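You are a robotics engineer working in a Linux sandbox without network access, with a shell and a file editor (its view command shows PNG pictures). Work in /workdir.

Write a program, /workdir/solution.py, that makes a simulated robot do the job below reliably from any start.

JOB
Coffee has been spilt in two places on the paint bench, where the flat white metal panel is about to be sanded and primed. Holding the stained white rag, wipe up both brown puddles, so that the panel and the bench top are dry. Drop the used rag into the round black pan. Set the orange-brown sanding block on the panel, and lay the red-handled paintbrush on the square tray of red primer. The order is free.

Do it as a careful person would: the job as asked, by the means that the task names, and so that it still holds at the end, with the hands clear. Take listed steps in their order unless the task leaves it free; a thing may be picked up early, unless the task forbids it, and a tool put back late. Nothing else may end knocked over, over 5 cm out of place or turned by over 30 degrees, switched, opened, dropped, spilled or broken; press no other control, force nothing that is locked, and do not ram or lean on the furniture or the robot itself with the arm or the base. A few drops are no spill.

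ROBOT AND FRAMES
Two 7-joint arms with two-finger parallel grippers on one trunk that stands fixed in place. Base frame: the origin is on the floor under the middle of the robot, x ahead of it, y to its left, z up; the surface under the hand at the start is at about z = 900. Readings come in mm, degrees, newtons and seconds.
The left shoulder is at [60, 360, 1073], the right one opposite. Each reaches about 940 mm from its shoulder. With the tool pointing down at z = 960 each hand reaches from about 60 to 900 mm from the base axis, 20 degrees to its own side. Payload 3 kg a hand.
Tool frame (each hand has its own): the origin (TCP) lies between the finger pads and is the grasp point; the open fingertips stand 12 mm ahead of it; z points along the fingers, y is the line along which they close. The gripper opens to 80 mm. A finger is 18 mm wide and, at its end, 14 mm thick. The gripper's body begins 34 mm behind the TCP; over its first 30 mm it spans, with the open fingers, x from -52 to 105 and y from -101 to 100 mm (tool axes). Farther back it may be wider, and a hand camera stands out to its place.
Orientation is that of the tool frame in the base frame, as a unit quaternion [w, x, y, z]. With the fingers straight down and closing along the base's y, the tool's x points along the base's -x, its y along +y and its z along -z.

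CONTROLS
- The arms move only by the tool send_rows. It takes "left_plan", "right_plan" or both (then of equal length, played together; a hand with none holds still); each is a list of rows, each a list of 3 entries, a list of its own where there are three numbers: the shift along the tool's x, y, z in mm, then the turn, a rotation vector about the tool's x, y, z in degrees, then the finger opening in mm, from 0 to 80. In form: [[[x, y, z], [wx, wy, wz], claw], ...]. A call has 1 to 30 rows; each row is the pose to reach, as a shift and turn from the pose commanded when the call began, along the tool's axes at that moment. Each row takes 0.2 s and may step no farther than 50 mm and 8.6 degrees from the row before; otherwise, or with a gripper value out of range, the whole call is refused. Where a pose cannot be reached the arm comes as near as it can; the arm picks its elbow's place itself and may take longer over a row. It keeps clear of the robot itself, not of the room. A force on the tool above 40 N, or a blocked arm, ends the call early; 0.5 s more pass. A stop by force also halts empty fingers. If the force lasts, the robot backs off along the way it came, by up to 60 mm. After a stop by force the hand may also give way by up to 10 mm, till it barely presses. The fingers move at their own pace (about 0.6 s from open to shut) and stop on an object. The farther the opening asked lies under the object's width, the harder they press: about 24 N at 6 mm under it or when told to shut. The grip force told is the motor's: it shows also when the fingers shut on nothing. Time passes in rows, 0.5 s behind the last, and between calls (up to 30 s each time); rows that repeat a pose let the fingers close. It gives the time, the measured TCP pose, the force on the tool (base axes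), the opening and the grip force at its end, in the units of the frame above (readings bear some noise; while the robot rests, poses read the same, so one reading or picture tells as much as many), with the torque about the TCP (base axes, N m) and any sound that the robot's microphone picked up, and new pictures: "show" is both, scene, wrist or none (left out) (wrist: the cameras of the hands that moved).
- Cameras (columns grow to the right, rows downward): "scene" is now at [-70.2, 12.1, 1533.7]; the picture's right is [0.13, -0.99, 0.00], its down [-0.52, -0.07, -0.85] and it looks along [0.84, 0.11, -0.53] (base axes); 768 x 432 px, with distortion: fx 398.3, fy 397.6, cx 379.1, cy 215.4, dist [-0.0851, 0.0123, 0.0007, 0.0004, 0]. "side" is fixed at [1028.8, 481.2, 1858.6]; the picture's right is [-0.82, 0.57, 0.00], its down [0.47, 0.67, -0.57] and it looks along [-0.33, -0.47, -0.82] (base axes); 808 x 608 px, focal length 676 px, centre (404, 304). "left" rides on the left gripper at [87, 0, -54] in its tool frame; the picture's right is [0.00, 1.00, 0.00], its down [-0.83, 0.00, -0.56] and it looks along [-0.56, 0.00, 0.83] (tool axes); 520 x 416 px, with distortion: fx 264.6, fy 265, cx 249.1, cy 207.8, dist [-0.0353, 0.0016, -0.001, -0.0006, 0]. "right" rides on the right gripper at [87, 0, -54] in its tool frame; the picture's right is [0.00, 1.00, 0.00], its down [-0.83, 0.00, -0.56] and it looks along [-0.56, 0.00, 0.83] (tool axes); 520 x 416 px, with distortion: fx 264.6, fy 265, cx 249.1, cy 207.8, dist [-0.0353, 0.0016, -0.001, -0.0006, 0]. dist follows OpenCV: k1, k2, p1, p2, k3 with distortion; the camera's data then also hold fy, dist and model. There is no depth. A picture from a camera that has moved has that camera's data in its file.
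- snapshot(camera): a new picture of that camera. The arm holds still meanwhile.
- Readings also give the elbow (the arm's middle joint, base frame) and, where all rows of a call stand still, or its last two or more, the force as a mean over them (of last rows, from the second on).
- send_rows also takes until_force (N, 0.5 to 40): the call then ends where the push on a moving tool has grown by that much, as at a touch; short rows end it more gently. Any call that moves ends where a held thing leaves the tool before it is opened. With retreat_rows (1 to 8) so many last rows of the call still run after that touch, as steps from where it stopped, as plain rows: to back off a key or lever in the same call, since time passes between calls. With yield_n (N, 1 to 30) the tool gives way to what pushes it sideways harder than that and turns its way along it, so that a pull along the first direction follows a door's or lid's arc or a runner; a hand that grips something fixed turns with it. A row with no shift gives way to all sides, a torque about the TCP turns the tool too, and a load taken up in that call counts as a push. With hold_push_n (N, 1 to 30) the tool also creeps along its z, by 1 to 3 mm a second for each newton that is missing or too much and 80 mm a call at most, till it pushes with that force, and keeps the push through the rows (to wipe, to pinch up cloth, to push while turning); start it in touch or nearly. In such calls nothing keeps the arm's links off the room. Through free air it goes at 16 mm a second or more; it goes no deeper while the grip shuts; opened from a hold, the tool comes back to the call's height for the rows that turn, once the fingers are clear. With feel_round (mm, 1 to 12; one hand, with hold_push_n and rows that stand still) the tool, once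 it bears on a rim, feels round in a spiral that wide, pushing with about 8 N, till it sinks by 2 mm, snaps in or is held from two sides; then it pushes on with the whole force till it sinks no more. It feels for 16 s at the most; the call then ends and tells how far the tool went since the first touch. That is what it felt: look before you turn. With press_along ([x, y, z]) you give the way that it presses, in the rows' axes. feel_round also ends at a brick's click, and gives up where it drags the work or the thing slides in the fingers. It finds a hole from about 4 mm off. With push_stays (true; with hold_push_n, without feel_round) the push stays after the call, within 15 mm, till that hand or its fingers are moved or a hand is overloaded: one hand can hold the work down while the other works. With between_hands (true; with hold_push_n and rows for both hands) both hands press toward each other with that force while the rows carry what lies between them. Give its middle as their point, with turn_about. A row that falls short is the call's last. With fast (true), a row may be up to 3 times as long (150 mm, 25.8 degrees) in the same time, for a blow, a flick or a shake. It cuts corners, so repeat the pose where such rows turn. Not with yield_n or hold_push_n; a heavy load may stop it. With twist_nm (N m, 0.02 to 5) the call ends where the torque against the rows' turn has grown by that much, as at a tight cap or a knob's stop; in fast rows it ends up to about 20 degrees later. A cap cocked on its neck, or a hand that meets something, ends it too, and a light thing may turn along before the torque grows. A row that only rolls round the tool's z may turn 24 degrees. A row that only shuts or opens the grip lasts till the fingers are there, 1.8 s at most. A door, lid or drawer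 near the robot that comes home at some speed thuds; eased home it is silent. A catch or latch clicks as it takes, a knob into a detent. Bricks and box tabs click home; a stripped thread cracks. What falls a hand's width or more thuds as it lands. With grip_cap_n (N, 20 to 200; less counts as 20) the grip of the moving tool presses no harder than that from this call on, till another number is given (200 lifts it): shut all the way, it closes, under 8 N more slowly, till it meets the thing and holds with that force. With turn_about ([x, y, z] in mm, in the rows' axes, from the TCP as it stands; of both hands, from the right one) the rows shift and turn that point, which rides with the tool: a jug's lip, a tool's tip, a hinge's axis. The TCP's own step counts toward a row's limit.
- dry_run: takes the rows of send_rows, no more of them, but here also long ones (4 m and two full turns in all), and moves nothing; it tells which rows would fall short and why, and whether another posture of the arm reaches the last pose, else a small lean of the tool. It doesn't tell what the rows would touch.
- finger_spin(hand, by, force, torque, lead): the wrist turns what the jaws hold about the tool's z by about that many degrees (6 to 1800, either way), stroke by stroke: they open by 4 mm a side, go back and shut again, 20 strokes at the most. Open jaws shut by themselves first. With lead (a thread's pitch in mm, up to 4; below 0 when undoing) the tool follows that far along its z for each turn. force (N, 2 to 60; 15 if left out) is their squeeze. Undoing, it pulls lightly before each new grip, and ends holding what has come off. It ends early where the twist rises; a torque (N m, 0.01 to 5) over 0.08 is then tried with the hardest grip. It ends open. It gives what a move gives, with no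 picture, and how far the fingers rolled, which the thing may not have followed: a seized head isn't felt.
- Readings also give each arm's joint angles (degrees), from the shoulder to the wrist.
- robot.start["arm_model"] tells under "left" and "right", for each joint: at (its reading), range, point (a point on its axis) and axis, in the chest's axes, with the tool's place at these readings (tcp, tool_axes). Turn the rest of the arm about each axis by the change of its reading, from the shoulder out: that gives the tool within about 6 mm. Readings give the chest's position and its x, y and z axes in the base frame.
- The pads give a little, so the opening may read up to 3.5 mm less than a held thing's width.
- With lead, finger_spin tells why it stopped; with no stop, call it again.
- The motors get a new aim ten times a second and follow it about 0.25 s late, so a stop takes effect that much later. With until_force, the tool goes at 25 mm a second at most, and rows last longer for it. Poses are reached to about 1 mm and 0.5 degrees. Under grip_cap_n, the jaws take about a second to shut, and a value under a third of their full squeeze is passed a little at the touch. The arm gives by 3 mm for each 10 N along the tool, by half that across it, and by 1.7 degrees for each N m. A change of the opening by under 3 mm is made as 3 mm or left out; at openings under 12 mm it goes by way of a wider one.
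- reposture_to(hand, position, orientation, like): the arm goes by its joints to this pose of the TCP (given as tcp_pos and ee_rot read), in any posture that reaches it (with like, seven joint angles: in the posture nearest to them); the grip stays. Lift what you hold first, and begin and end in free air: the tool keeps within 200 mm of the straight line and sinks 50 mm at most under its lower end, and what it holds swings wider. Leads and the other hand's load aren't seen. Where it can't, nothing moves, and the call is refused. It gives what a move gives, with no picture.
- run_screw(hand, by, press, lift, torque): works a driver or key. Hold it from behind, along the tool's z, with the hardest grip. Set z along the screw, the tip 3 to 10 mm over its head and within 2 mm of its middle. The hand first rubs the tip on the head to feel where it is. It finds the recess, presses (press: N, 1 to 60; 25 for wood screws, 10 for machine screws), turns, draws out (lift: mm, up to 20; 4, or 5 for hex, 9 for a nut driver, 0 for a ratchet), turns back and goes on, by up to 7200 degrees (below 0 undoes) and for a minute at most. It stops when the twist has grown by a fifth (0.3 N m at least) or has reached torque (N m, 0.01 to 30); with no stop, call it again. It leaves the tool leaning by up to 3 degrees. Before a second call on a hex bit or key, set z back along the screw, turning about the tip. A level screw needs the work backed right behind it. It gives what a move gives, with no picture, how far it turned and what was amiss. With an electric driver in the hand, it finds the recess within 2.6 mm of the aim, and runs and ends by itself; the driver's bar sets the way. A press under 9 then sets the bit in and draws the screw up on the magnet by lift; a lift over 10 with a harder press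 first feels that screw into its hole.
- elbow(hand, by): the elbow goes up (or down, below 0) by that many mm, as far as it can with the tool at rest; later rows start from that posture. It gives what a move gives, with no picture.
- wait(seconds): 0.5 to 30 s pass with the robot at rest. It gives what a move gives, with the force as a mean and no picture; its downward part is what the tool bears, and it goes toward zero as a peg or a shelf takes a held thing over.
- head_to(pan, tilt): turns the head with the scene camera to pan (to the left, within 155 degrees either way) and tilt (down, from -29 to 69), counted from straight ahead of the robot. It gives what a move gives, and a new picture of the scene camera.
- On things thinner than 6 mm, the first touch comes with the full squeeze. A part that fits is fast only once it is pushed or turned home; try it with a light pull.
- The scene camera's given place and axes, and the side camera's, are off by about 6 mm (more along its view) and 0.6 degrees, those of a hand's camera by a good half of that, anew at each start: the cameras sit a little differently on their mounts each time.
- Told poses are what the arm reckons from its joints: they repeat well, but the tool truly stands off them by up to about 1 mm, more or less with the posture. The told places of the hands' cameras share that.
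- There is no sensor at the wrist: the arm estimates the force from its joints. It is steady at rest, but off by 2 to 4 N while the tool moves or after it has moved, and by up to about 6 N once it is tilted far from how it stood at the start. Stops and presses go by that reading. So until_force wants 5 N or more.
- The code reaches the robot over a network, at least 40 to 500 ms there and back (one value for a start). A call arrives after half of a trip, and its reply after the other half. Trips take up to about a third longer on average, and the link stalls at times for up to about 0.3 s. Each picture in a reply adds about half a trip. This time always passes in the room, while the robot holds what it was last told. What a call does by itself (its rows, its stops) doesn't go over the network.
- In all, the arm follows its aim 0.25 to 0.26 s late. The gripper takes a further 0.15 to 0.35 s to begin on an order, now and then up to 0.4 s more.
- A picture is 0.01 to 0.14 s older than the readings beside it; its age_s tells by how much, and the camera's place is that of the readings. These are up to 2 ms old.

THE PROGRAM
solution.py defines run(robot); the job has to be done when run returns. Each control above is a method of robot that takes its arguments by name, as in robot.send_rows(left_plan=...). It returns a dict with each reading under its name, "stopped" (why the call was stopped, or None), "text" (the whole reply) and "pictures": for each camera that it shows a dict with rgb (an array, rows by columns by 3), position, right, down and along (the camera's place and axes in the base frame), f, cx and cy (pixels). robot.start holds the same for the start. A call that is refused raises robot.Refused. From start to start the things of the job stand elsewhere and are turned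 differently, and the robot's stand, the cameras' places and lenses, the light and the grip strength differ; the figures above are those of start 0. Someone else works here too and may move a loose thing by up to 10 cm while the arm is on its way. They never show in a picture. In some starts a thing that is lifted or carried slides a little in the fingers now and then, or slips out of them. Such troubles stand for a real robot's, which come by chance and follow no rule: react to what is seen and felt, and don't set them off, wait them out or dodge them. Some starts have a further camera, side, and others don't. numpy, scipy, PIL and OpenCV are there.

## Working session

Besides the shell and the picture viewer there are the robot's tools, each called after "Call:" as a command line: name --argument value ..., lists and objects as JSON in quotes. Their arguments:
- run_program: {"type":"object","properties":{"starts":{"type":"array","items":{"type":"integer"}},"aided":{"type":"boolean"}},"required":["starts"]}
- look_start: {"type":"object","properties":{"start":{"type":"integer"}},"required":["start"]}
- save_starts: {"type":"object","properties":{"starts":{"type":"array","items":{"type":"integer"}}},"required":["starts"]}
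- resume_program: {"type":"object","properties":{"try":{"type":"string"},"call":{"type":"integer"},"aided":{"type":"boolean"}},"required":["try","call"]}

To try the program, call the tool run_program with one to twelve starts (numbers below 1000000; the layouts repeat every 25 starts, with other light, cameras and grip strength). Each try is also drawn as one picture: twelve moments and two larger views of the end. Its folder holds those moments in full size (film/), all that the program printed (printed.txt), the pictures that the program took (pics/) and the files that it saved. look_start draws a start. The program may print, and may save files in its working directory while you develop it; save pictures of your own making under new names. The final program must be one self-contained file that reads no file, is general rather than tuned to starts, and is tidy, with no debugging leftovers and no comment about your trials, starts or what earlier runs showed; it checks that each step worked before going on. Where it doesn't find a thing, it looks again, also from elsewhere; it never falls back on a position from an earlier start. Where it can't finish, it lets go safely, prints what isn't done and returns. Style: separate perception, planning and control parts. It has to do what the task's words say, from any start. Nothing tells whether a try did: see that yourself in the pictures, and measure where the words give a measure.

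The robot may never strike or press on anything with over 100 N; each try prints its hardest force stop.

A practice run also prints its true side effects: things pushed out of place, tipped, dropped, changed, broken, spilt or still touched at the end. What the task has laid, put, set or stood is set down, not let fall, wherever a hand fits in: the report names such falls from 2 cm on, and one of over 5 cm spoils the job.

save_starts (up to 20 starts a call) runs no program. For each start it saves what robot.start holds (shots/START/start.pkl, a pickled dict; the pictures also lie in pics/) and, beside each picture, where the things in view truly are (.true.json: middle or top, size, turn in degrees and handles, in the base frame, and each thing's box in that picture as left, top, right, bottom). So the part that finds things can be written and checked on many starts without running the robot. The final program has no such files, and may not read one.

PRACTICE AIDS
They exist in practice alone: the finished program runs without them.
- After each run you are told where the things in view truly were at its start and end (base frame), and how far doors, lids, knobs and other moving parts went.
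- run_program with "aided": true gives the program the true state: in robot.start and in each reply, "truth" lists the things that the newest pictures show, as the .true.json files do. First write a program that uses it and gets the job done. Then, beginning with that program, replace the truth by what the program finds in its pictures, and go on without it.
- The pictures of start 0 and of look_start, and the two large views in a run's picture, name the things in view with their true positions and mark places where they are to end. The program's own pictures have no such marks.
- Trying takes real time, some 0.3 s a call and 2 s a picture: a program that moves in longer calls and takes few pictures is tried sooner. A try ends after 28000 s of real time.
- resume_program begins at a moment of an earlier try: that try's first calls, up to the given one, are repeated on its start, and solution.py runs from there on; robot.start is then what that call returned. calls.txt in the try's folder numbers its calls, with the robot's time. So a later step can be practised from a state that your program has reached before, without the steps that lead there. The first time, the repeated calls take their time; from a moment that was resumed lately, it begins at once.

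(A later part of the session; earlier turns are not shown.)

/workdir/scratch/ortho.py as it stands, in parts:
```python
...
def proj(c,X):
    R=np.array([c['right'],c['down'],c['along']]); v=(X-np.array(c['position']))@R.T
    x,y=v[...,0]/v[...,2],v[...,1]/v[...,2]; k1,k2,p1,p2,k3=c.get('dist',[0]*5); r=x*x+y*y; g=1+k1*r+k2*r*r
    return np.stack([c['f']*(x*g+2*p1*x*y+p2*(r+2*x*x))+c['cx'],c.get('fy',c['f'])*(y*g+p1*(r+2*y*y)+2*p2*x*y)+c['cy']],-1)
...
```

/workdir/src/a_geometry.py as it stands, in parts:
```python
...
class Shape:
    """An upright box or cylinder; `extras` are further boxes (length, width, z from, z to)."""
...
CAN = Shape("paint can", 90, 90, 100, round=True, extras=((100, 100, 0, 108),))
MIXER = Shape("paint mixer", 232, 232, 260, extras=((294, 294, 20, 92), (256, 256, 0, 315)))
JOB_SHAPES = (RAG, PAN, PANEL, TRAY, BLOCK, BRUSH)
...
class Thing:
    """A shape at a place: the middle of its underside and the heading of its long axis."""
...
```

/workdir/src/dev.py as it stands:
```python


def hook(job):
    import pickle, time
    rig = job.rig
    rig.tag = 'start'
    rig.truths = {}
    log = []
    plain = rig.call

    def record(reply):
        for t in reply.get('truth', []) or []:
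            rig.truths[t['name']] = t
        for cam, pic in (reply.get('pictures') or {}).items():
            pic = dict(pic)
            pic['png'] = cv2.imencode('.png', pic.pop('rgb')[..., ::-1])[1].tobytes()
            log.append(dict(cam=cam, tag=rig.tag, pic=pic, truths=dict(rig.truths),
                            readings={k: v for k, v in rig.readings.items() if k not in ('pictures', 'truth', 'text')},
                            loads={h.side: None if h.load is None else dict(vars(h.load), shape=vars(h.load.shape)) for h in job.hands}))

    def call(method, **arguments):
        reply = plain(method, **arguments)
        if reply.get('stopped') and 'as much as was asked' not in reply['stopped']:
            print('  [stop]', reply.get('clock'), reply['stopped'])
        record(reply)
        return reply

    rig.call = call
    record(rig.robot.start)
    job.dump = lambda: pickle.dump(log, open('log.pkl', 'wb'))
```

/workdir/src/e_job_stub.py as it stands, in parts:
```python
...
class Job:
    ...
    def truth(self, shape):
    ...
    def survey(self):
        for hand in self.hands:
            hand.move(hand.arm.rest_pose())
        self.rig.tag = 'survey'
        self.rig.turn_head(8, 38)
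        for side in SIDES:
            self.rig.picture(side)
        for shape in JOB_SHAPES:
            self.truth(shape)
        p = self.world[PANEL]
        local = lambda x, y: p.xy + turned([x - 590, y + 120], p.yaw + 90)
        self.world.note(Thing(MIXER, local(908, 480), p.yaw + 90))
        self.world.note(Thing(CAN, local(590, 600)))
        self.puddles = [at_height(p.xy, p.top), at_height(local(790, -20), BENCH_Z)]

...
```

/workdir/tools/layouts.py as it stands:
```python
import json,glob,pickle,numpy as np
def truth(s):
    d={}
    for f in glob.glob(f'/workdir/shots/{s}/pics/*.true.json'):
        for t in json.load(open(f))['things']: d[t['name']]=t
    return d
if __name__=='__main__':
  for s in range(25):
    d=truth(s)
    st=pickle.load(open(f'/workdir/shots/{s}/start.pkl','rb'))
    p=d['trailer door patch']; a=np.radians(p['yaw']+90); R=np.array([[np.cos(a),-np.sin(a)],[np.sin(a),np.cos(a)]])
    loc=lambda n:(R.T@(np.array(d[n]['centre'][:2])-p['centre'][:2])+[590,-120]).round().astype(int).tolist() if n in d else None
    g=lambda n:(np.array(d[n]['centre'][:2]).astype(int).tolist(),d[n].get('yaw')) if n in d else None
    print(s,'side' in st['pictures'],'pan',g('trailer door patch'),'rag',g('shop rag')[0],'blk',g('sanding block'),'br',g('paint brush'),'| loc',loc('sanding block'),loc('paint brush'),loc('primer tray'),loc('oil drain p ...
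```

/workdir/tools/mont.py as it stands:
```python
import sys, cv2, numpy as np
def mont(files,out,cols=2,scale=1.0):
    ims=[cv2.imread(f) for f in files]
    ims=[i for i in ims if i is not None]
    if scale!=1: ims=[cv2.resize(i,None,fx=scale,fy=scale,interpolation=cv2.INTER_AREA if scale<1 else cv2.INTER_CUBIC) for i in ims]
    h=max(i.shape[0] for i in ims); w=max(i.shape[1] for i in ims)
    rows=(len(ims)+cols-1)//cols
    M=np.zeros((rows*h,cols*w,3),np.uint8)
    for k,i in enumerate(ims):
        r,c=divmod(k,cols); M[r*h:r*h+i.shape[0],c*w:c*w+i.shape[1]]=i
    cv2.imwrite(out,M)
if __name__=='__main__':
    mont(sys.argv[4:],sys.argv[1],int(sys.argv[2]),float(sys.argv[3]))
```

View /workdir/scratch/m.png

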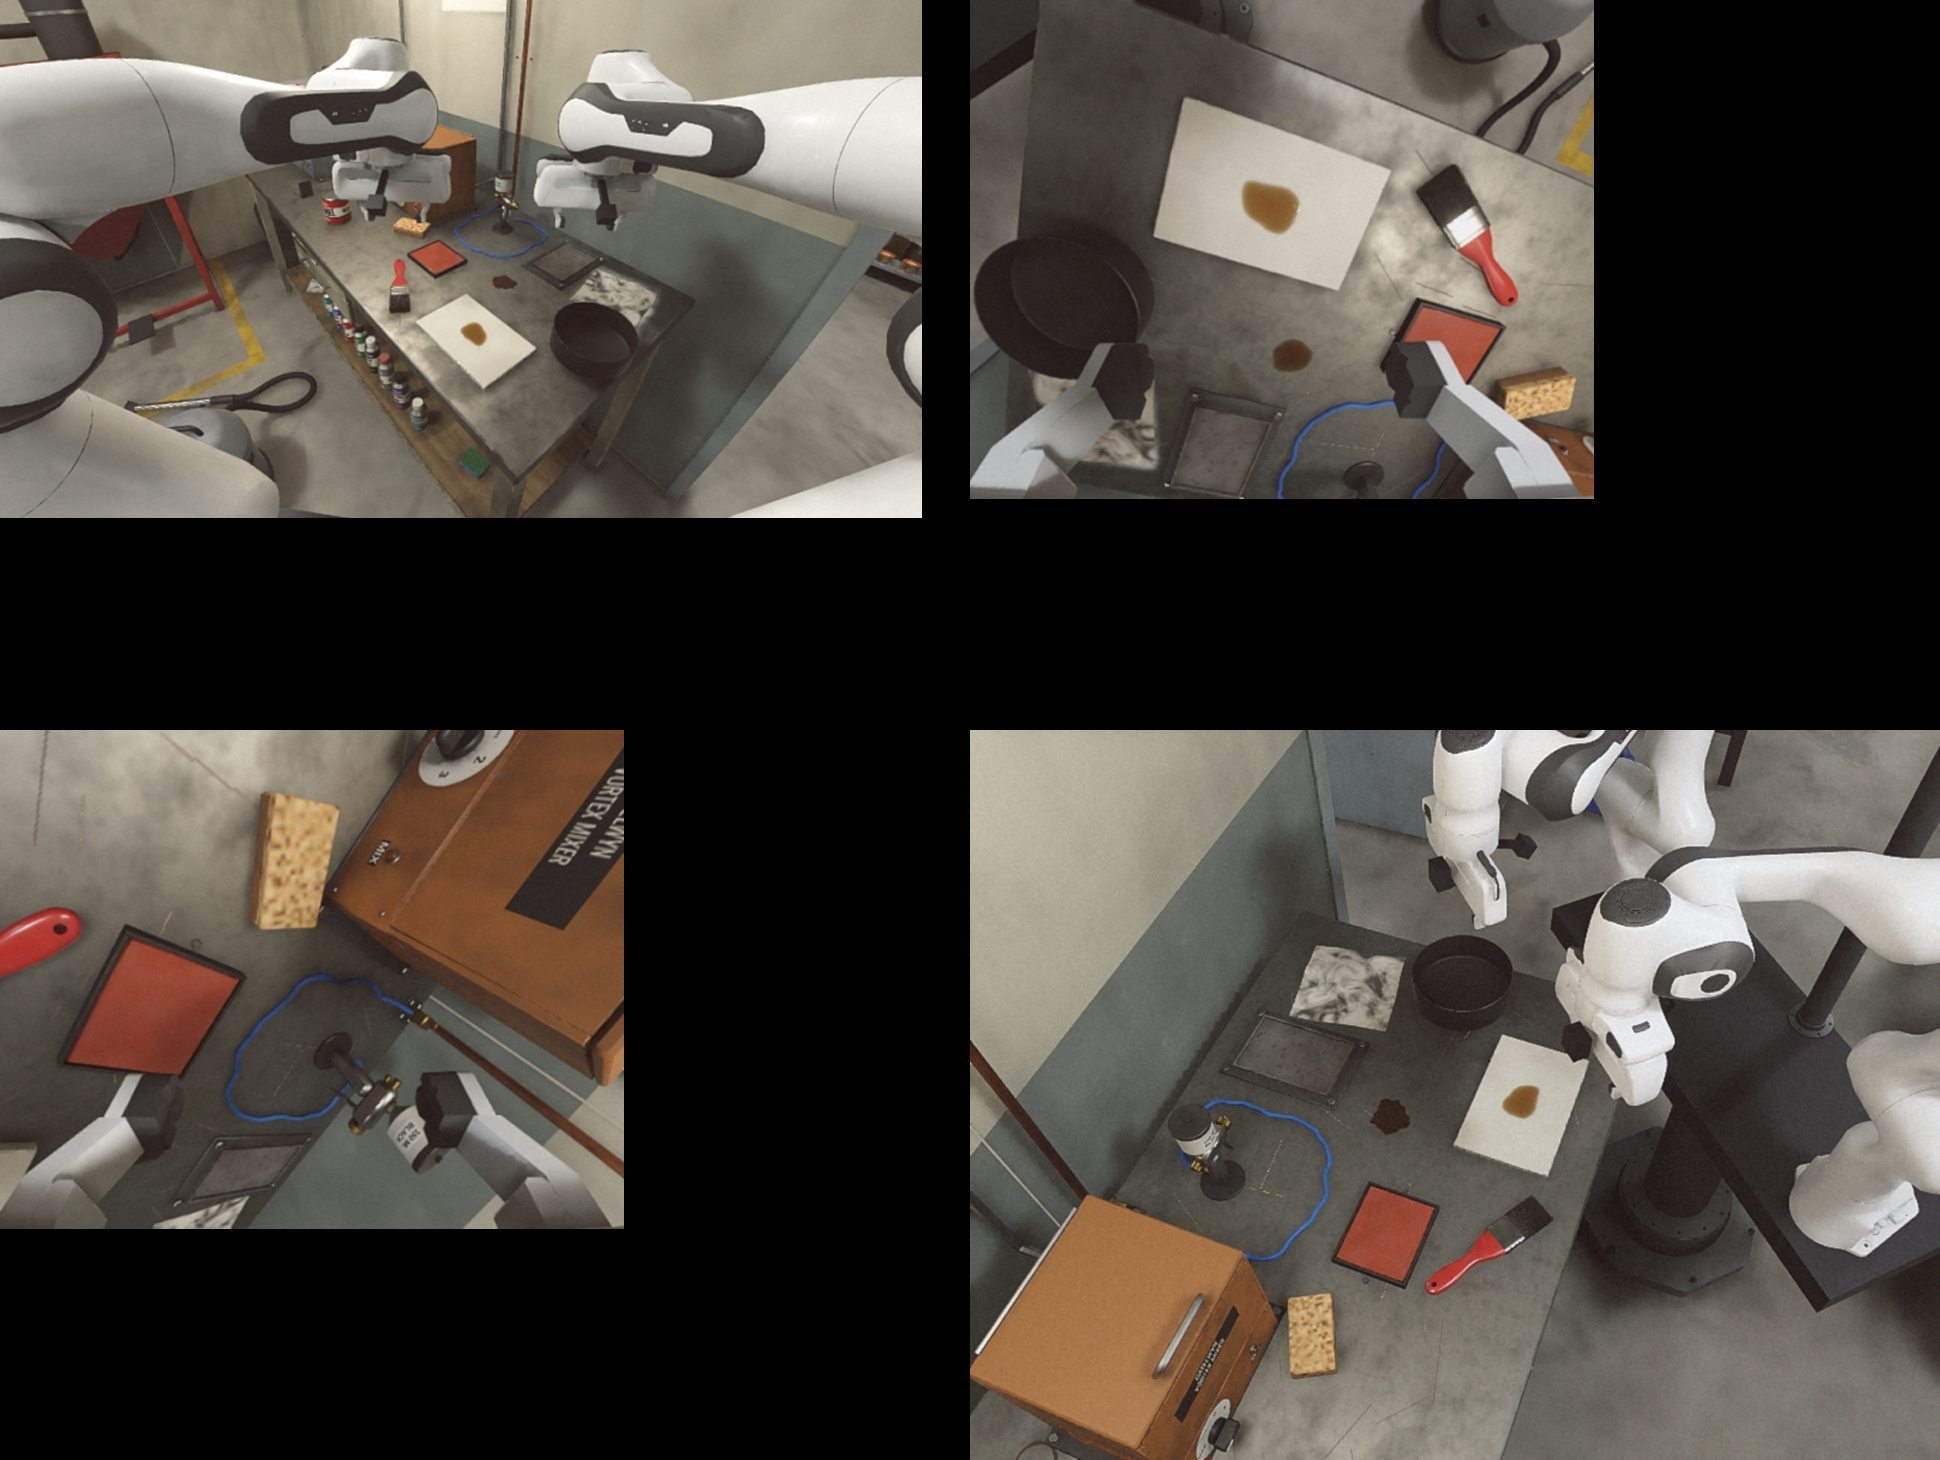

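```bash
cd /workdir; cat scratch/ortho.py; cat shots/20/pics/000_side.json; echo; cat runs/007_start20/pics/088_left.json; python3 tools/layouts.py
```

```text
import cv2,json,numpy as np,sys,itertools,pickle
sys.path.insert(0,'tools')
from layouts import truth
def proj(c,X):
    R=np.array([c['right'],c['down'],c['along']]); v=(X-np.array(c['position']))@R.T
    x,y=v[...,0]/v[...,2],v[...,1]/v[...,2]; k1,k2,p1,p2,k3=c.get('dist',[0]*5); r=x*x+y*y; g=1+k1*r+k2*r*r
    return np.stack([c['f']*(x*g+2*p1*x*y+p2*(r+2*x*x))+c['cx'],c.get('fy',c['f'])*(y*g+p1*(r+2*y*y)+2*p2*x*y)+c['cy']],-1)
def ortho(c,ctr,yaw,hw,hh,z,s):
    a=np.radians(yaw); u,v=np.meshgrid(np.arange(-hw,hw,1/s),np.arange(-hh,hh,1/s))
    X=np.stack([ctr[0]+u*np.cos(a)+v*np.sin(a),ctr[1]+u*np.sin(a)-v*np.cos(a),u*0+z],-1)
    p=proj(c,X).astype(np.float32); im=cv2.remap(c['rgb'][...,::-1],p[...,0],p[...,1],cv2.INTER_CUBIC).copy()
    for k in range(-int(hw//20)*20,int(hw),20): cv2.line(im,(int((k+hw)*s),0),(int((k+hw)*s),14 if k%100 else 30),(0,255,0))
    for k in range(-int(hh//20)*20,int(hh),20): cv2.line(im,(0,int((k+hh)*s)),(14 if k%100 else 30,int((k+hh)*s)),(0,255,0))
    return im
if __name__=='__main__':
  out=[]
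  for s,cam in((6,'left'),(4,'left'),(18,'left')):
    st=pickle.load(open(f'shots/{s}/start.pkl','rb')); t=truth(s)['paint brush']
    out.append(ortho(st['pictures'][cam],t['centre'],t['yaw'],125,40,910,3))
  a=np.vstack(out)
  out=[]
  for s,cam in((0,'left'),(0,'side'),(4,'side'),(0,'scene')):
    st=pickle.load(open(f'shots/{s}/start.pkl','rb')); c=st['pictures'][cam]; p=truth(s)['trailer door patch']
    an=np.radians(p['yaw']+90); R=np.array([[np.cos(an),-np.sin(an),0],[np.sin(an),np.cos(an),0],[0,0,1]])
    im=c['rgb'][...,::-1].copy()
    def W(X): return (np.array(X,float)-[590,-120,0])@R.T+[p['centre'][0],p['centre'][1],0]
    def box(b,col):
        X=list(itertools.product(*b)); P=proj(c,W(X)).astype(int)
        for i in range(8):
            for j in range(i):
                if bin(i^j).count('1')==1: cv2.line(im,tuple(map(int,P[i])),tuple(map(int,P[j])),col,1)
    box(((795,1020),(365,595),(900,1162)),(0,255,0)); box(((768,795),(500,560),(925,985)),(255,255,0)); box(((430,1100),(-430,1300),(900,900)),(255,0,255))
    th=np.linspace(0,6.28,30)
    for z in(900,1000): cv2.polylines(im,[proj(c,W(np.c_[590+45*np.cos(th),600+45*np.sin(th),th*0+z])).astype(np.int32)],True,(0,255,0))
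    out.append(im)
  cv2.imwrite('scratch/m1.png',np.hstack([a,np.pad(out[2],((0,720-608),(0,0),(0,0)))]))
  cv2.imwrite('scratch/m2.png',np.hstack([np.pad(out[0],((0,16),(0,0),(0,0))),out[3]]))
{"position": [942.2, 703.7, 2141.0], "right": [-0.9121, 0.4099, 0.0], "down": [0.343, 0.7631, -0.5477], "along": [-0.2245, -0.4996, -0.8367], "f": 730.6, "cx": 404.0, "cy": 304.0, "age_s": 0.088}
{"position": [829.0, 350.8, 1172.0], "right": [0.8647, -0.0747, 0.4968], "down": [-0.3533, -0.7932, 0.4959], "along": [0.3571, -0.6044, -0.7123], "f": 264.6, "cx": 249.1, "cy": 207.8, "fy": 265.0, "dist": [-0.0353, 0.0016, -0.001, -0.0006, 0], "model": "radial", "age_s": 0.082}0 True pan ([590, -120], -90.0) rag [970, -251] blk ([617, 437], -93.0) br ([496, 283], -92.0) | loc [617, 437] [496, 283] [710, 180] [770, -310] [970, -251]
1 True pan ([590, -120], -90.0) rag [970, -251] blk ([648, 377], 42.0) br ([487, 281], 83.0) | loc [648, 377] [487, 281] [710, 180] [770, -310] [970, -251]
2 True pan ([544, -7], -135.0) rag [721, -369] blk ([952, 426], -83.0) br ([713, 187], 39.0) | loc [572, 475] [572, 137] [710, 180] [770, -310] [971, -251]
3 True pan ([544, -7], -135.0) rag [721, -369] blk ([961, 425], -49.0) br ([675, 249], -161.0) | loc [579, 480] [502, 154] [710, 180] [770, -310] [971, -251]
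4 True pan ([509, 28], -135.0) rag [685, -333] blk ([886, 460], -2.0) br ([710, 341], -118.0) | loc [551, 452] [511, 243] [710, 181] [770, -310] [970, -251]
5 True pan ([580, 99], -135.0) rag [756, -263] blk ([895, 375], -116.0) br ([716, 397], -143.0) | loc [618, 298] [475, 187] [710, 180] [770, -310] [970, -252]
6 True pan ([544, 64], -135.0) rag [721, -298] blk ([945, 386], 115.0) br ([769, 407], -139.0) | loc [646, 391] [507, 282] [710, 180] [770, -310] [971, -251]
7 True pan ([390, 380], -90.0) rag [770, 249] blk ([511, 898], 95.0) br ([339, 579], -173.0) | loc [711, 398] [539, 79] [710, 180] [770, -310] [970, -251]
8 True pan ([544, 64], -135.0) rag [721, -298] blk ([914, 396], 73.0) br ([829, 464], -137.0) | loc [617, 376] [509, 364] [710, 180] [770, -310] [971, -251]
9 True pan ([544, 64], -135.0) rag [721, -298] blk ([926, 493], 28.0) br ([689, 295], -67.0) | loc [557, 453] [529, 146] [710, 180] [770, -310] [971, -251]
10 True pan ([590, -120], -90.0) rag [970, -251] blk ([733, 458], 146.0) br ([539, 391], -58.0) | loc [733, 458] [539, 391] [710, 180] [770, -310] [970, -251]
11 True pan ([580, 28], -135.0) rag [756, -333] blk ([945, 501], 49.0) br ([716, 271], 18.0) | loc [514, 473] [514, 148] [710, 181] [770, -310] [970, -251]
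12 True pan ([580, 28], -135.0) rag [756, -333] blk ([904, 485], 94.0) br ([721, 237], -89.0) | loc [496, 432] [542, 127] [710, 180] [770, -310] [970, -251]
13 True pan ([544, 134], -135.0) rag [721, -227] blk ([902, 500], -145.0) br ([708, 329], -140.0) | loc [584, 392] [568, 134] [710, 181] [770, -310] [970, -250]
14 True pan ([544, -7], -135.0) rag [721, -369] blk ([912, 240], -78.0) br ([668, 158], -65.0) | loc [676, 315] [561, 84] [710, 180] [770, -310] [971, -251]
15 True pan ([580, 99], -135.0) rag [756, -263] blk ([926, 529], 179.0) br ([725, 327], -157.0) | loc [531, 429] [531, 144] [710, 180] [770, -310] [970, -252]
16 True pan ([544, 64], -135.0) rag [721, -298] blk ([951, 317], 179.0) br ([708, 286], 106.0) | loc [699, 347] [549, 153] [710, 180] [770, -310] [971, -251]
17 True pan ([580, 99], -135.0) rag [756, -263] blk ([960, 434], 90.0) br ([808, 439], 43.0) | loc [622, 386] [511, 282] [710, 180] [774, -274] [970, -252]
18 True pan ([544, 64], -135.0) rag [721, -298] blk ([966, 471], -143.0) br ([778, 437], -118.0) | loc [601, 466] [492, 309] [710, 180] [770, -310] [971, -251]
19 True pan ([544, -7], -135.0) rag [721, -369] blk ([810, 333], -154.0) br ([682, 221], -27.0) | loc [538, 309] [526, 139] [710, 180] [770, -310] [971, -251]
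20 True pan ([509, 28], -135.0) rag [685, -333] blk ([961, 261], -107.0) br ([675, 239], -167.0) | loc [745, 364] [558, 147] [710, 181] [770, -310] [970, -251]
21 True pan ([580, 99], -135.0) rag [756, -263] blk ([925, 489], 65.0) br ([795, 380], 118.0) | loc [558, 400] [543, 231] [710, 180] [770, -310] [970, -252]
22 True pan ([590, -120], -90.0) rag [970, -251] blk ([731, 399], -61.0) br ([519, 379], 109.0) | loc [731, 399] [519, 379] [710, 180] [770, -310] [970, -251]
23 True pan ([590, -120], -90.0) rag [970, -251] blk ([739, 537], 167.0) br ([576, 138], 73.0) | loc [739, 537] [576, 138] [710, 180] [770, -310] [970, -251]
24 True pan ([580, 99], -135.0) rag [756, -263] blk ([862, 531], 85.0) br ([748, 320], -131.0) | loc [484, 385] [553, 155] [710, 180] [770, -310] [970, -252]
```

```bash
cd /workdir; cat > scratch/mix.py <<'EOF'
import sys; sys.path.insert(0,'scratch')
from ortho import *
log=pickle.load(open('runs/007_start20/log.pkl','rb'))
print([(i,e['cam'],e['tag']) for i,e in enumerate(log)])
def pic(e):
    c=dict(e['pic']); c['rgb']=cv2.imdecode(np.frombuffer(c['png'],np.uint8),1)[...,::-1]; return c
def world(s):
    p=truth(s)['trailer door patch']; an=np.radians(p['yaw']+90); R=np.array([[np.cos(an),-np.sin(an),0],[np.sin(an),np.cos(an),0],[0,0,1]])
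    return lambda X:(np.array(X,float)-[590,-120,0])@R.T+[p['centre'][0],p['centre'][1],0]
out=[]
log0=pickle.load(open('runs/007_start0/log.pkl','rb'))
print([(i,e['cam'],e['tag']) for i,e in enumerate(log0)])
for s,c in ((20,pic(log[-1])),(0,pickle.load(open('shots/0/start.pkl','rb'))['pictures']['scene']),(23,pickle.load(open('shots/23/start.pkl','rb'))['pictures']['side']),(7,pickle.load(open('shots/7/start.pkl','rb'))['pictures']['left'])):
    W=world(s); im=cv2.resize(c['rgb'][...,::-1],None,fx=2,fy=2,interpolation=cv2.INTER_CUBIC)
    def box(b,col):
        X=list(itertools.product(*b)); P=(proj(c,W(X))*2+.5).astype(int)
        for i in range(8):
            for j in range(i):
                if bin(i^j).count('1')==1: cv2.line(im,tuple(map(int,P[i])),tuple(map(int,P[j])),col,1)
    box(((797,1020),(360,600),(900,1162)),(0,255,0)); box(((768,797),(505,555),(935,985)),(255,255,0))
    ctr=(proj(c,W([850,480,1000]))*2).astype(int); x0=max(0,ctr[0]-400); y0=max(0,ctr[1]-350)
    out.append(cv2.copyMakeBorder(im[y0:y0+700,x0:x0+800],0,700,0,800,0)[:700,:800])
cv2.imwrite('scratch/m.png',np.vstack([np.hstack(out[:2]),np.hstack(out[2:])]))
EOF
python3 scratch/mix.py
```

```text
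[(0, 'scene', 'start'), (1, 'right', 'start'), (2, 'left', 'start'), (3, 'side', 'start'), (4, 'scene', 'survey'), (5, 'left', 'survey'), (6, 'right', 'survey'), (7, 'right', 'puddle wet'), (8, 'right', 'inspect rag'), (9, 'right', 'pre rag'), (10, 'right', 'held rag'), (11, 'right', 'puddle wet held'), (12, 'right', 'puddle wet held'), (13, 'right', 'puddle dry held'), (14, 'right', 'puddle dry held'), (15, 'right', 'inspect pan'), (16, 'right', 'inspect pan'), (17, 'left', 'inspect panel'), (18, 'left', 'inspect sanding block')]
[(0, 'scene', 'start'), (1, 'right', 'start'), (2, 'left', 'start'), (3, 'side', 'start'), (4, 'scene', 'survey'), (5, 'left', 'survey'), (6, 'right', 'survey'), (7, 'right', 'puddle wet'), (8, 'right', 'inspect rag'), (9, 'right', 'pre rag'), (10, 'right', 'held rag'), (11, 'right', 'puddle wet held'), (12, 'right', 'puddle wet held'), (13, 'right', 'puddle dry held'), (14, 'right', 'puddle dry held'), (15, 'right', 'inspect pan'), (16, 'right', 'inspect pan'), (17, 'left', 'inspect panel'), (18, 'left', 'inspect sanding block'), (19, 'left', 'pre sanding block'), (20, 'left', 'hover sanding block'), (21, 'scene', 'hover sanding block'), (22, 'left', 'inspect sanding block'), (23, 'left', 'inspect tray'), (24, 'left', 'inspect paintbrush'), (25, 'left', 'pre paintbrush'), (26, 'left', 'hover paintbrush'), (27, 'scene', 'hover paintbrush'), (28, 'left', 'inspect paintbrush')]
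```

View /workdir/scratch/m.png

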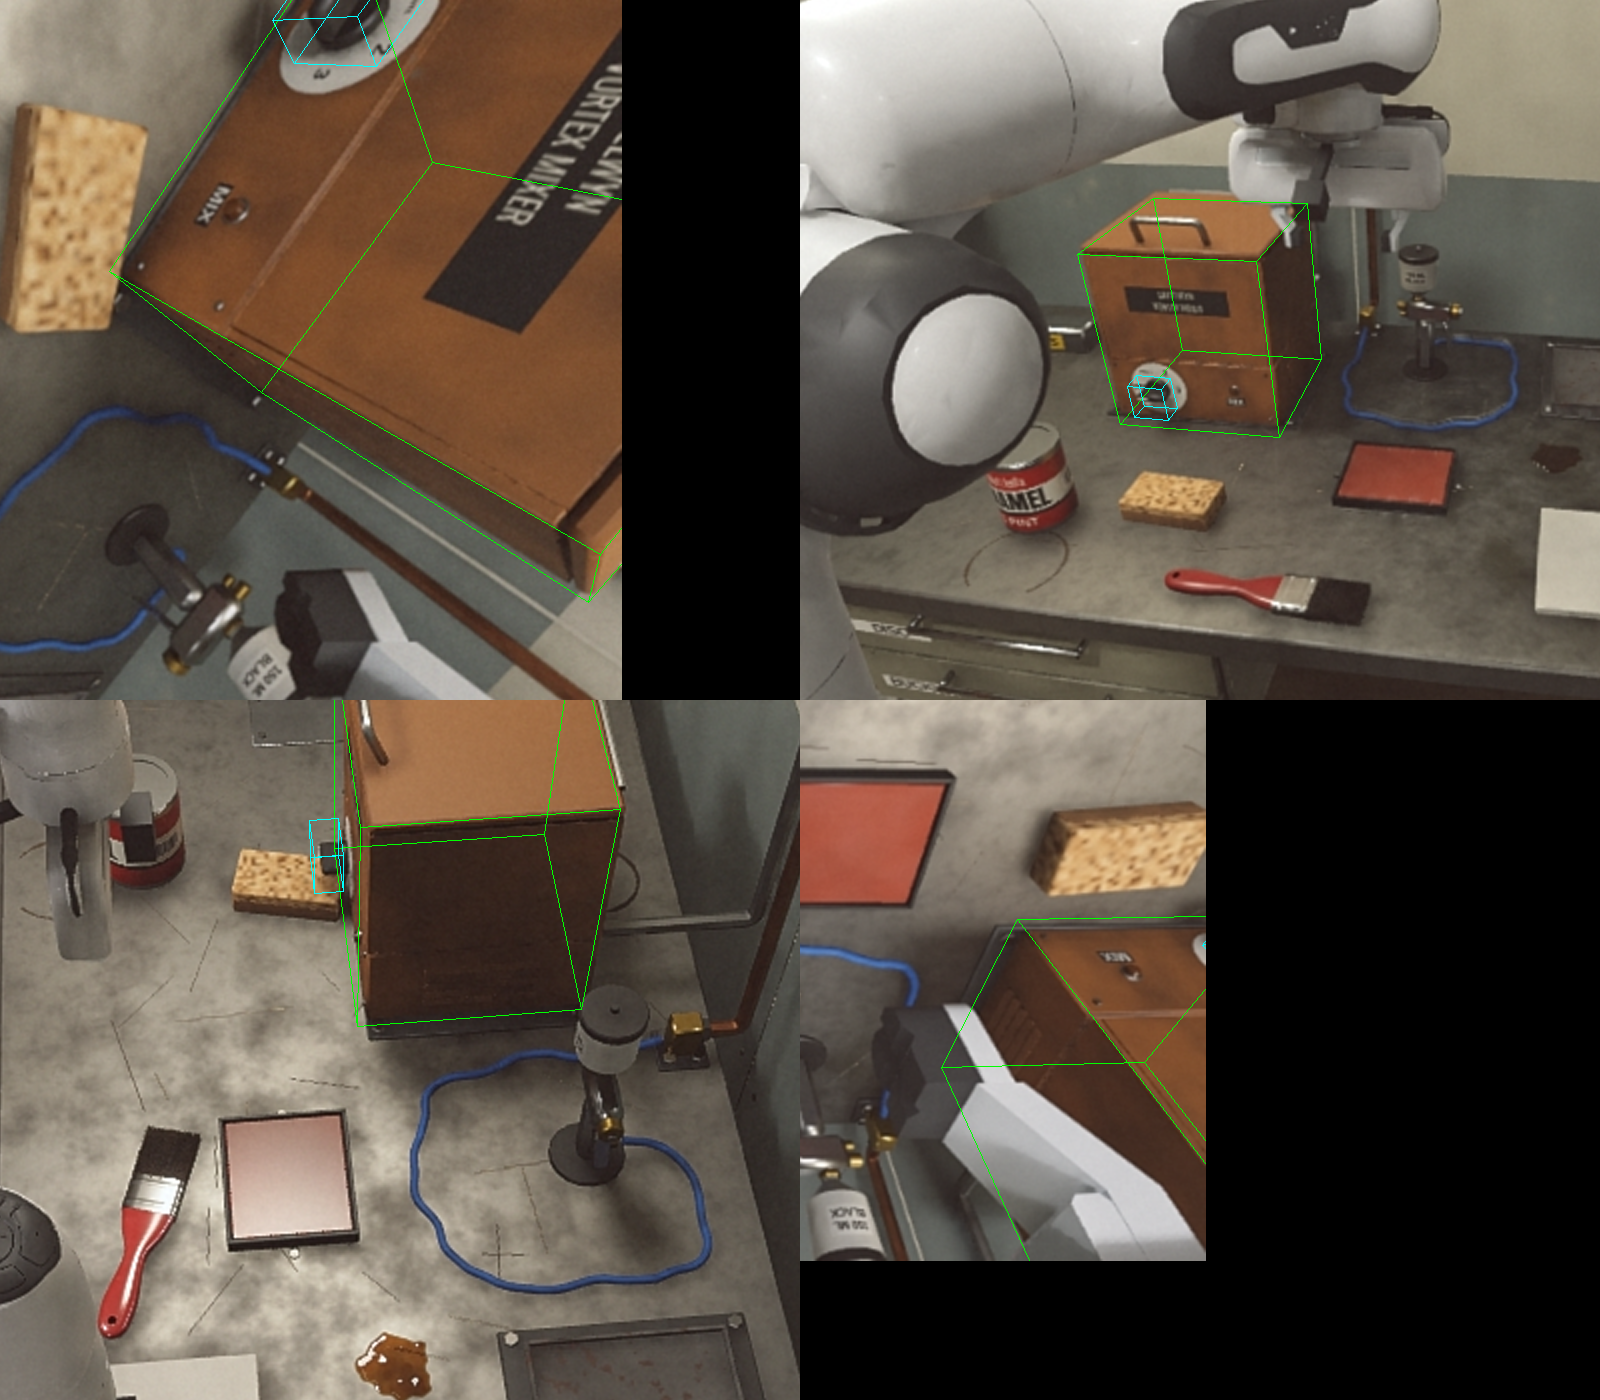

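```bash
cd /workdir; python3 - <<'EOF'
import re
p='src/a_geometry.py'; s=open(p).read()
s=s.replace('MIXER = Shape("paint mixer", 232, 232, 260, extras=((294, 294, 20, 92), (256, 256, 0, 315)))',
'MIXER = Shape("paint mixer", 240, 222, 260, extras=((296, 160, 25, 88), (160, 280, 25, 88), (248, 232, 0, 310)))')
open(p,'w').write(s)
p='src/e_job_stub.py'; s=open(p).read()
s=s.replace("Thing(MIXER, local(908, 480), p.yaw + 90)","Thing(MIXER, local(910, 480), p.yaw)")
open(p,'w').write(s)
EOF
cat src/a_geometry.py src/c_planning.py src/d_control.py src/e_job_stub.py src/dev.py > solution.py; python3 scratch/dbg.py 20
```

```text
126 90 [908.1  333.81] 849 128 None
126 130 [884.59 366.17] 825 88 2.9034535234703998
126 170 [861.08 398.53] 802 48 1.5597347665228125
126 210 [837.57 430.89] 781 8 3.421275652946054
144 90 [888.19 313.9 ] 830 131 None
144 130 [855.83 337.41] 796 93 1.5507195164949665
144 170 [823.47 360.92] 764 54 0.6456383965994277
144 210 [791.11 384.43] 732 16 0.8457378159124408
162 90 [875.4  288.81] 819 143 None
162 130 [837.36 301.17] 780 110 0.9266282758159867
162 170 [799.32 313.53] 741 77 0.48465741833713427
162 210 [761.28 325.89] 702 44 0.46563628801123114
180 90 [871. 261.] 817 163 None
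180 130 [831. 261.] 777 138 1.3274540053427604
180 170 [791. 261.] 738 114 0.9239846760117438
180 210 [751. 261.] 698 89 0.7652231851694358
198 90 [875.4  233.19] 825 187 None
198 130 [837.36 220.83] 790 174 None
198 170 [799.32 208.47] 755 161 None
198 210 [761.28 196.11] 720 147 None
[ 961.    261.    948.79 -155.28   39.76   -4.37] 0.7076273887981236 (array([[ 379.49,  324.95, 1130.32]]), array([[ 761.75,  282.91, 1050.77]]), array([26.21]), array([-149.]))
[ 961.    261.    947.23 -170.28   39.76   -4.37] 0.7135803163777739 (array([[ 379.64,  324.94, 1129.49]]), array([[ 761.75,  282.91, 1049.21]]), array([26.1]), array([-164.]))
[961.   261.   946.98 -20.28  39.76  -4.37] 0.8317266390166546 (array([[ 379.67,  324.93, 1129.35]]), array([[ 761.75,  282.91, 1048.96]]), array([26.09]), array([-14.]))
[ 961.    261.    946.54 -155.28   41.4    10.54] 0.8620641660506315 (array([[ 380.21,  319.99, 1122.55]]), array([[ 763.96,  271.93, 1054.42]]), array([30.52]), array([-127.28]))
[ 961.    261.    948.86 -140.28   48.36    9.77] 0.882016104801737 (array([[ 379.11,  328.91, 1134.61]]), array([[ 759.25,  291.76, 1043.38]]), array([20.71]), array([-98.89]))
126 [15.75 16.82 20.49 30.07 51.75 62.38]
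144 [15.75 10.41  8.41 19.46 24.89 25.5 ]
162 [15.75  8.    8.    9.14  3.52  8.2 ]
180 [15.75  8.    8.   -4.42 -8.   -8.  ]
198 [15.75  8.    4.4  -8.   -8.   -8.  ]
```

```bash
cd /workdir; python3 tools/mont.py scratch/m.png 3 0.8 runs/007_start0/pics/004_scene.png runs/007_start0/pics/005_left.png runs/007_start0/pics/006_right.png runs/007_start2/pics/004_scene.png runs/007_start2/pics/005_left.png runs/007_start2/pics/006_right.png shots/7/pics/000_scene.png shots/7/pics/000_left.png shots/7/pics/000_right.png; python3 - <<'EOF'
import pickle
for s in range(25):
    st=pickle.load(open(f'/workdir/shots/{s}/start.pkl','rb'))
    print(s,st['left_tcp_pos'],st['right_tcp_pos'],st['head pan, tilt'],st['pictures']['scene']['f'],st['pictures']['left']['f'],st['pictures']['scene']['rgb'].shape,st['pictures']['left']['rgb'].shape,st['chest position'])
print(st.keys()); print(st['arm_model'])
EOF
```

```text
0 [639.4, 213.0, 1251.7] [595.1, -284.3, 1207.4] [7.4, 31.8] 398.3 264.6 (432, 768, 3) (416, 520, 3) [0.0, 0.1, 1073.0]
1 [486.9, 264.7, 1236.7] [539.6, -222.0, 1253.5] [6.9, 45.4] 311.9 264.6 (432, 768, 3) (416, 520, 3) [0.1, 0.0, 1073.0]
2 [586.7, 301.7, 1193.6] [531.5, -283.1, 1194.8] [-15.5, 50.6] 309.7 264.6 (432, 768, 3) (416, 520, 3) [0.0, 0.0, 1073.1]
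3 [623.1, 217.6, 1239.3] [531.9, -200.4, 1221.6] [-8.7, 52.2] 323.4 264.6 (432, 768, 3) (416, 520, 3) [-0.1, -0.2, 1073.2]
4 [563.3, 285.3, 1243.7] [671.6, -154.5, 1172.0] [-7.8, 39.1] 325.2 264.6 (432, 768, 3) (416, 520, 3) [0.1, -0.1, 1073.0]
5 [492.5, 236.9, 1259.5] [568.7, -147.2, 1267.4] [3.7, 42.9] 399.7 264.6 (432, 768, 3) (416, 520, 3) [-0.2, 0.1, 1073.1]
6 [502.5, 271.5, 1187.4] [559.5, -142.1, 1232.4] [5.4, 35.3] 345.8 264.6 (432, 768, 3) (416, 520, 3) [-0.0, 0.0, 1072.9]
7 [370.4, 548.2, 1188.8] [484.3, 31.2, 1225.5] [21.6, 39.9] 399.2 264.6 (432, 768, 3) (416, 520, 3) [0.0, 0.0, 1073.0]
8 [567.0, 280.4, 1254.9] [476.8, -89.0, 1246.6] [-6.9, 48.6] 343.8 264.6 (432, 768, 3) (416, 520, 3) [-0.0, -0.1, 1072.9]
9 [504.9, 247.7, 1233.8] [632.7, -224.3, 1246.1] [12.7, 45.7] 369.2 264.6 (432, 768, 3) (416, 520, 3) [-0.0, 0.0, 1073.0]
10 [457.8, 161.0, 1263.0] [636.6, -177.8, 1218.5] [-2.0, 32.2] 380.3 264.6 (432, 768, 3) (416, 520, 3) [0.0, -0.0, 1073.0]
11 [583.1, 306.9, 1255.1] [492.2, -179.4, 1280.7] [11.3, 43.3] 384.0 264.6 (432, 768, 3) (416, 520, 3) [0.1, 0.1, 1073.0]
12 [591.3, 297.1, 1267.1] [611.6, -263.2, 1276.3] [2.9, 47.8] 314.3 264.6 (432, 768, 3) (416, 520, 3) [-0.1, 0.1, 1072.9]
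13 [522.8, 354.8, 1252.1] [620.9, -99.6, 1223.9] [0.0, 46.2] 362.0 264.6 (432, 768, 3) (416, 520, 3) [-0.1, -0.1, 1073.2]
14 [537.1, 200.2, 1274.9] [630.3, -280.7, 1193.0] [-3.8, 51.0] 333.9 264.6 (432, 768, 3) (416, 520, 3) [0.1, -0.0, 1073.0]
15 [476.4, 249.5, 1219.4] [623.1, -216.6, 1184.6] [-1.8, 46.4] 370.9 264.6 (432, 768, 3) (416, 520, 3) [-0.1, 0.1, 1072.9]
16 [514.0, 233.3, 1215.0] [579.6, -161.4, 1218.9] [-3.0, 48.6] 344.2 264.6 (432, 768, 3) (416, 520, 3) [-0.1, -0.1, 1073.1]
17 [471.0, 320.2, 1193.3] [583.7, -192.9, 1212.1] [15.9, 40.5] 344.2 264.6 (432, 768, 3) (416, 520, 3) [0.0, 0.0, 1073.0]
18 [570.3, 399.3, 1226.2] [472.2, -110.7, 1278.1] [5.7, 46.3] 348.6 264.6 (432, 768, 3) (416, 520, 3) [0.0, -0.0, 1072.8]
19 [641.9, 273.4, 1271.8] [618.3, -201.5, 1245.8] [5.0, 49.4] 383.6 264.6 (432, 768, 3) (416, 520, 3) [-0.0, 0.1, 1073.0]
20 [498.5, 179.9, 1217.7] [528.5, -168.3, 1206.2] [6.0, 35.3] 308.7 264.6 (432, 768, 3) (416, 520, 3) [-0.1, 0.1, 1072.9]
21 [484.8, 248.9, 1244.4] [502.9, -149.4, 1202.1] [7.2, 31.3] 324.4 264.6 (432, 768, 3) (416, 520, 3) [-0.0, -0.3, 1073.1]
22 [454.0, 251.9, 1263.7] [588.3, -267.0, 1238.7] [4.2, 35.1] 325.2 264.6 (432, 768, 3) (416, 520, 3) [0.0, 0.0, 1073.2]
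23 [576.2, 202.6, 1267.4] [549.4, -258.8, 1241.3] [13.8, 48.3] 325.8 264.6 (432, 768, 3) (416, 520, 3) [0.1, 0.1, 1072.9]
24 [525.6, 397.9, 1262.1] [625.5, -157.0, 1237.2] [-2.2, 34.5] 324.1 264.6 (432, 768, 3) (416, 520, 3) [-0.1, 0.1, 1073.1]
dict_keys(['stopped', 'text', 'clock', 'left_tcp_pos', 'left_ee_rot', 'left_ft_force', 'left_wrist_torque', 'left_gripper_width', 'left_finger_force', 'left_joint angles', 'left_elbow', 'right_tcp_pos', 'right_ee_rot', 'right_ft_force', 'right_wrist_torque', 'right_gripper_width', 'right_finger_force', 'right_joint angles', 'right_elbow', 'chest position', 'chest axes', 'head pan, tilt', 'pictures', 'arm_model'])
{'left': {'at': [-1.84, -15.96, -2.35, 107.84, -0.63, 88.09, -4.09], 'range': [[-164.0, 164.0], [-99.0, 99.0], [-164.0, 164.0], [6.0, 174.0], [-164.0, 164.0], [-33.0, 179.0], [-209.0, 119.0]], 'point': [[60.0, 360.0, 0.0], [60.0, 360.0, 0.0], [-26.9, 357.2, 303.8], [52.2, 363.1, 326.5], [437.7, 391.6, 396.2], [437.7, 391.6, 396.2], [525.5, 397.8, 289.3]], 'axis': [[0.0, 0.0, -1.0], [-0.0321, 0.9995, 0.0], [0.2749, 0.0088, -0.9614], [-0.0715, 0.9974, -0.0113], [-0.9969, -0.0711, 0.0331], [-0.0712, 0.9975, -0.0002], [-0.0002, 0.0002, 1.0]], 'slides': [False, False, False, False, False, False, False], 'tcp': [525.5, 397.8, 189.3], 'tool_axes': [[-1.0, 0.0002, -0.0002], [0.0002, 1.0, -0.0002], [0.0002, -0.0002, -1.0]]}, 'right': {'at': [15.29, 8.12, 4.92, 83.77, -0.69, 88.12, 20.18], 'range': [[-164.0, 164.0], [-99.0, 99.0], [-164.0, 164.0], [6.0, 174.0], [-164.0, 164.0], [-33.0, 179.0], [-209.0, 119.0]], 'point': [[60.0, -360.0, 0.0], [60.0, -360.0, 0.0], [103.1, -348.2, 312.8], [179.7, -319.9, 301.2], [542.8, -187.5, 371.2], [542.8, -187.5, 371.2], [625.4, -157.1, 264.2]], 'axis': [[0.0, 0.0, 1.0], [-0.2637, 0.9646, 0.0], [0.1363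, 0.0373, 0.99], [-0.3447, 0.9387, 0.0121], [0.9381, 0.3449, -0.0325], [-0.345, 0.9386, 0.0001], [0.0003, 0.0003, -1.0]], 'slides': [False, False, False, False, False, False, False], 'tcp': [625.4, -157.1, 164.2], 'tool_axes': [[-1.0, -0.0001, -0.0003], [-0.0001, 1.0, 0.0003], [0.0003, 0.0003, -1.0]]}}
```

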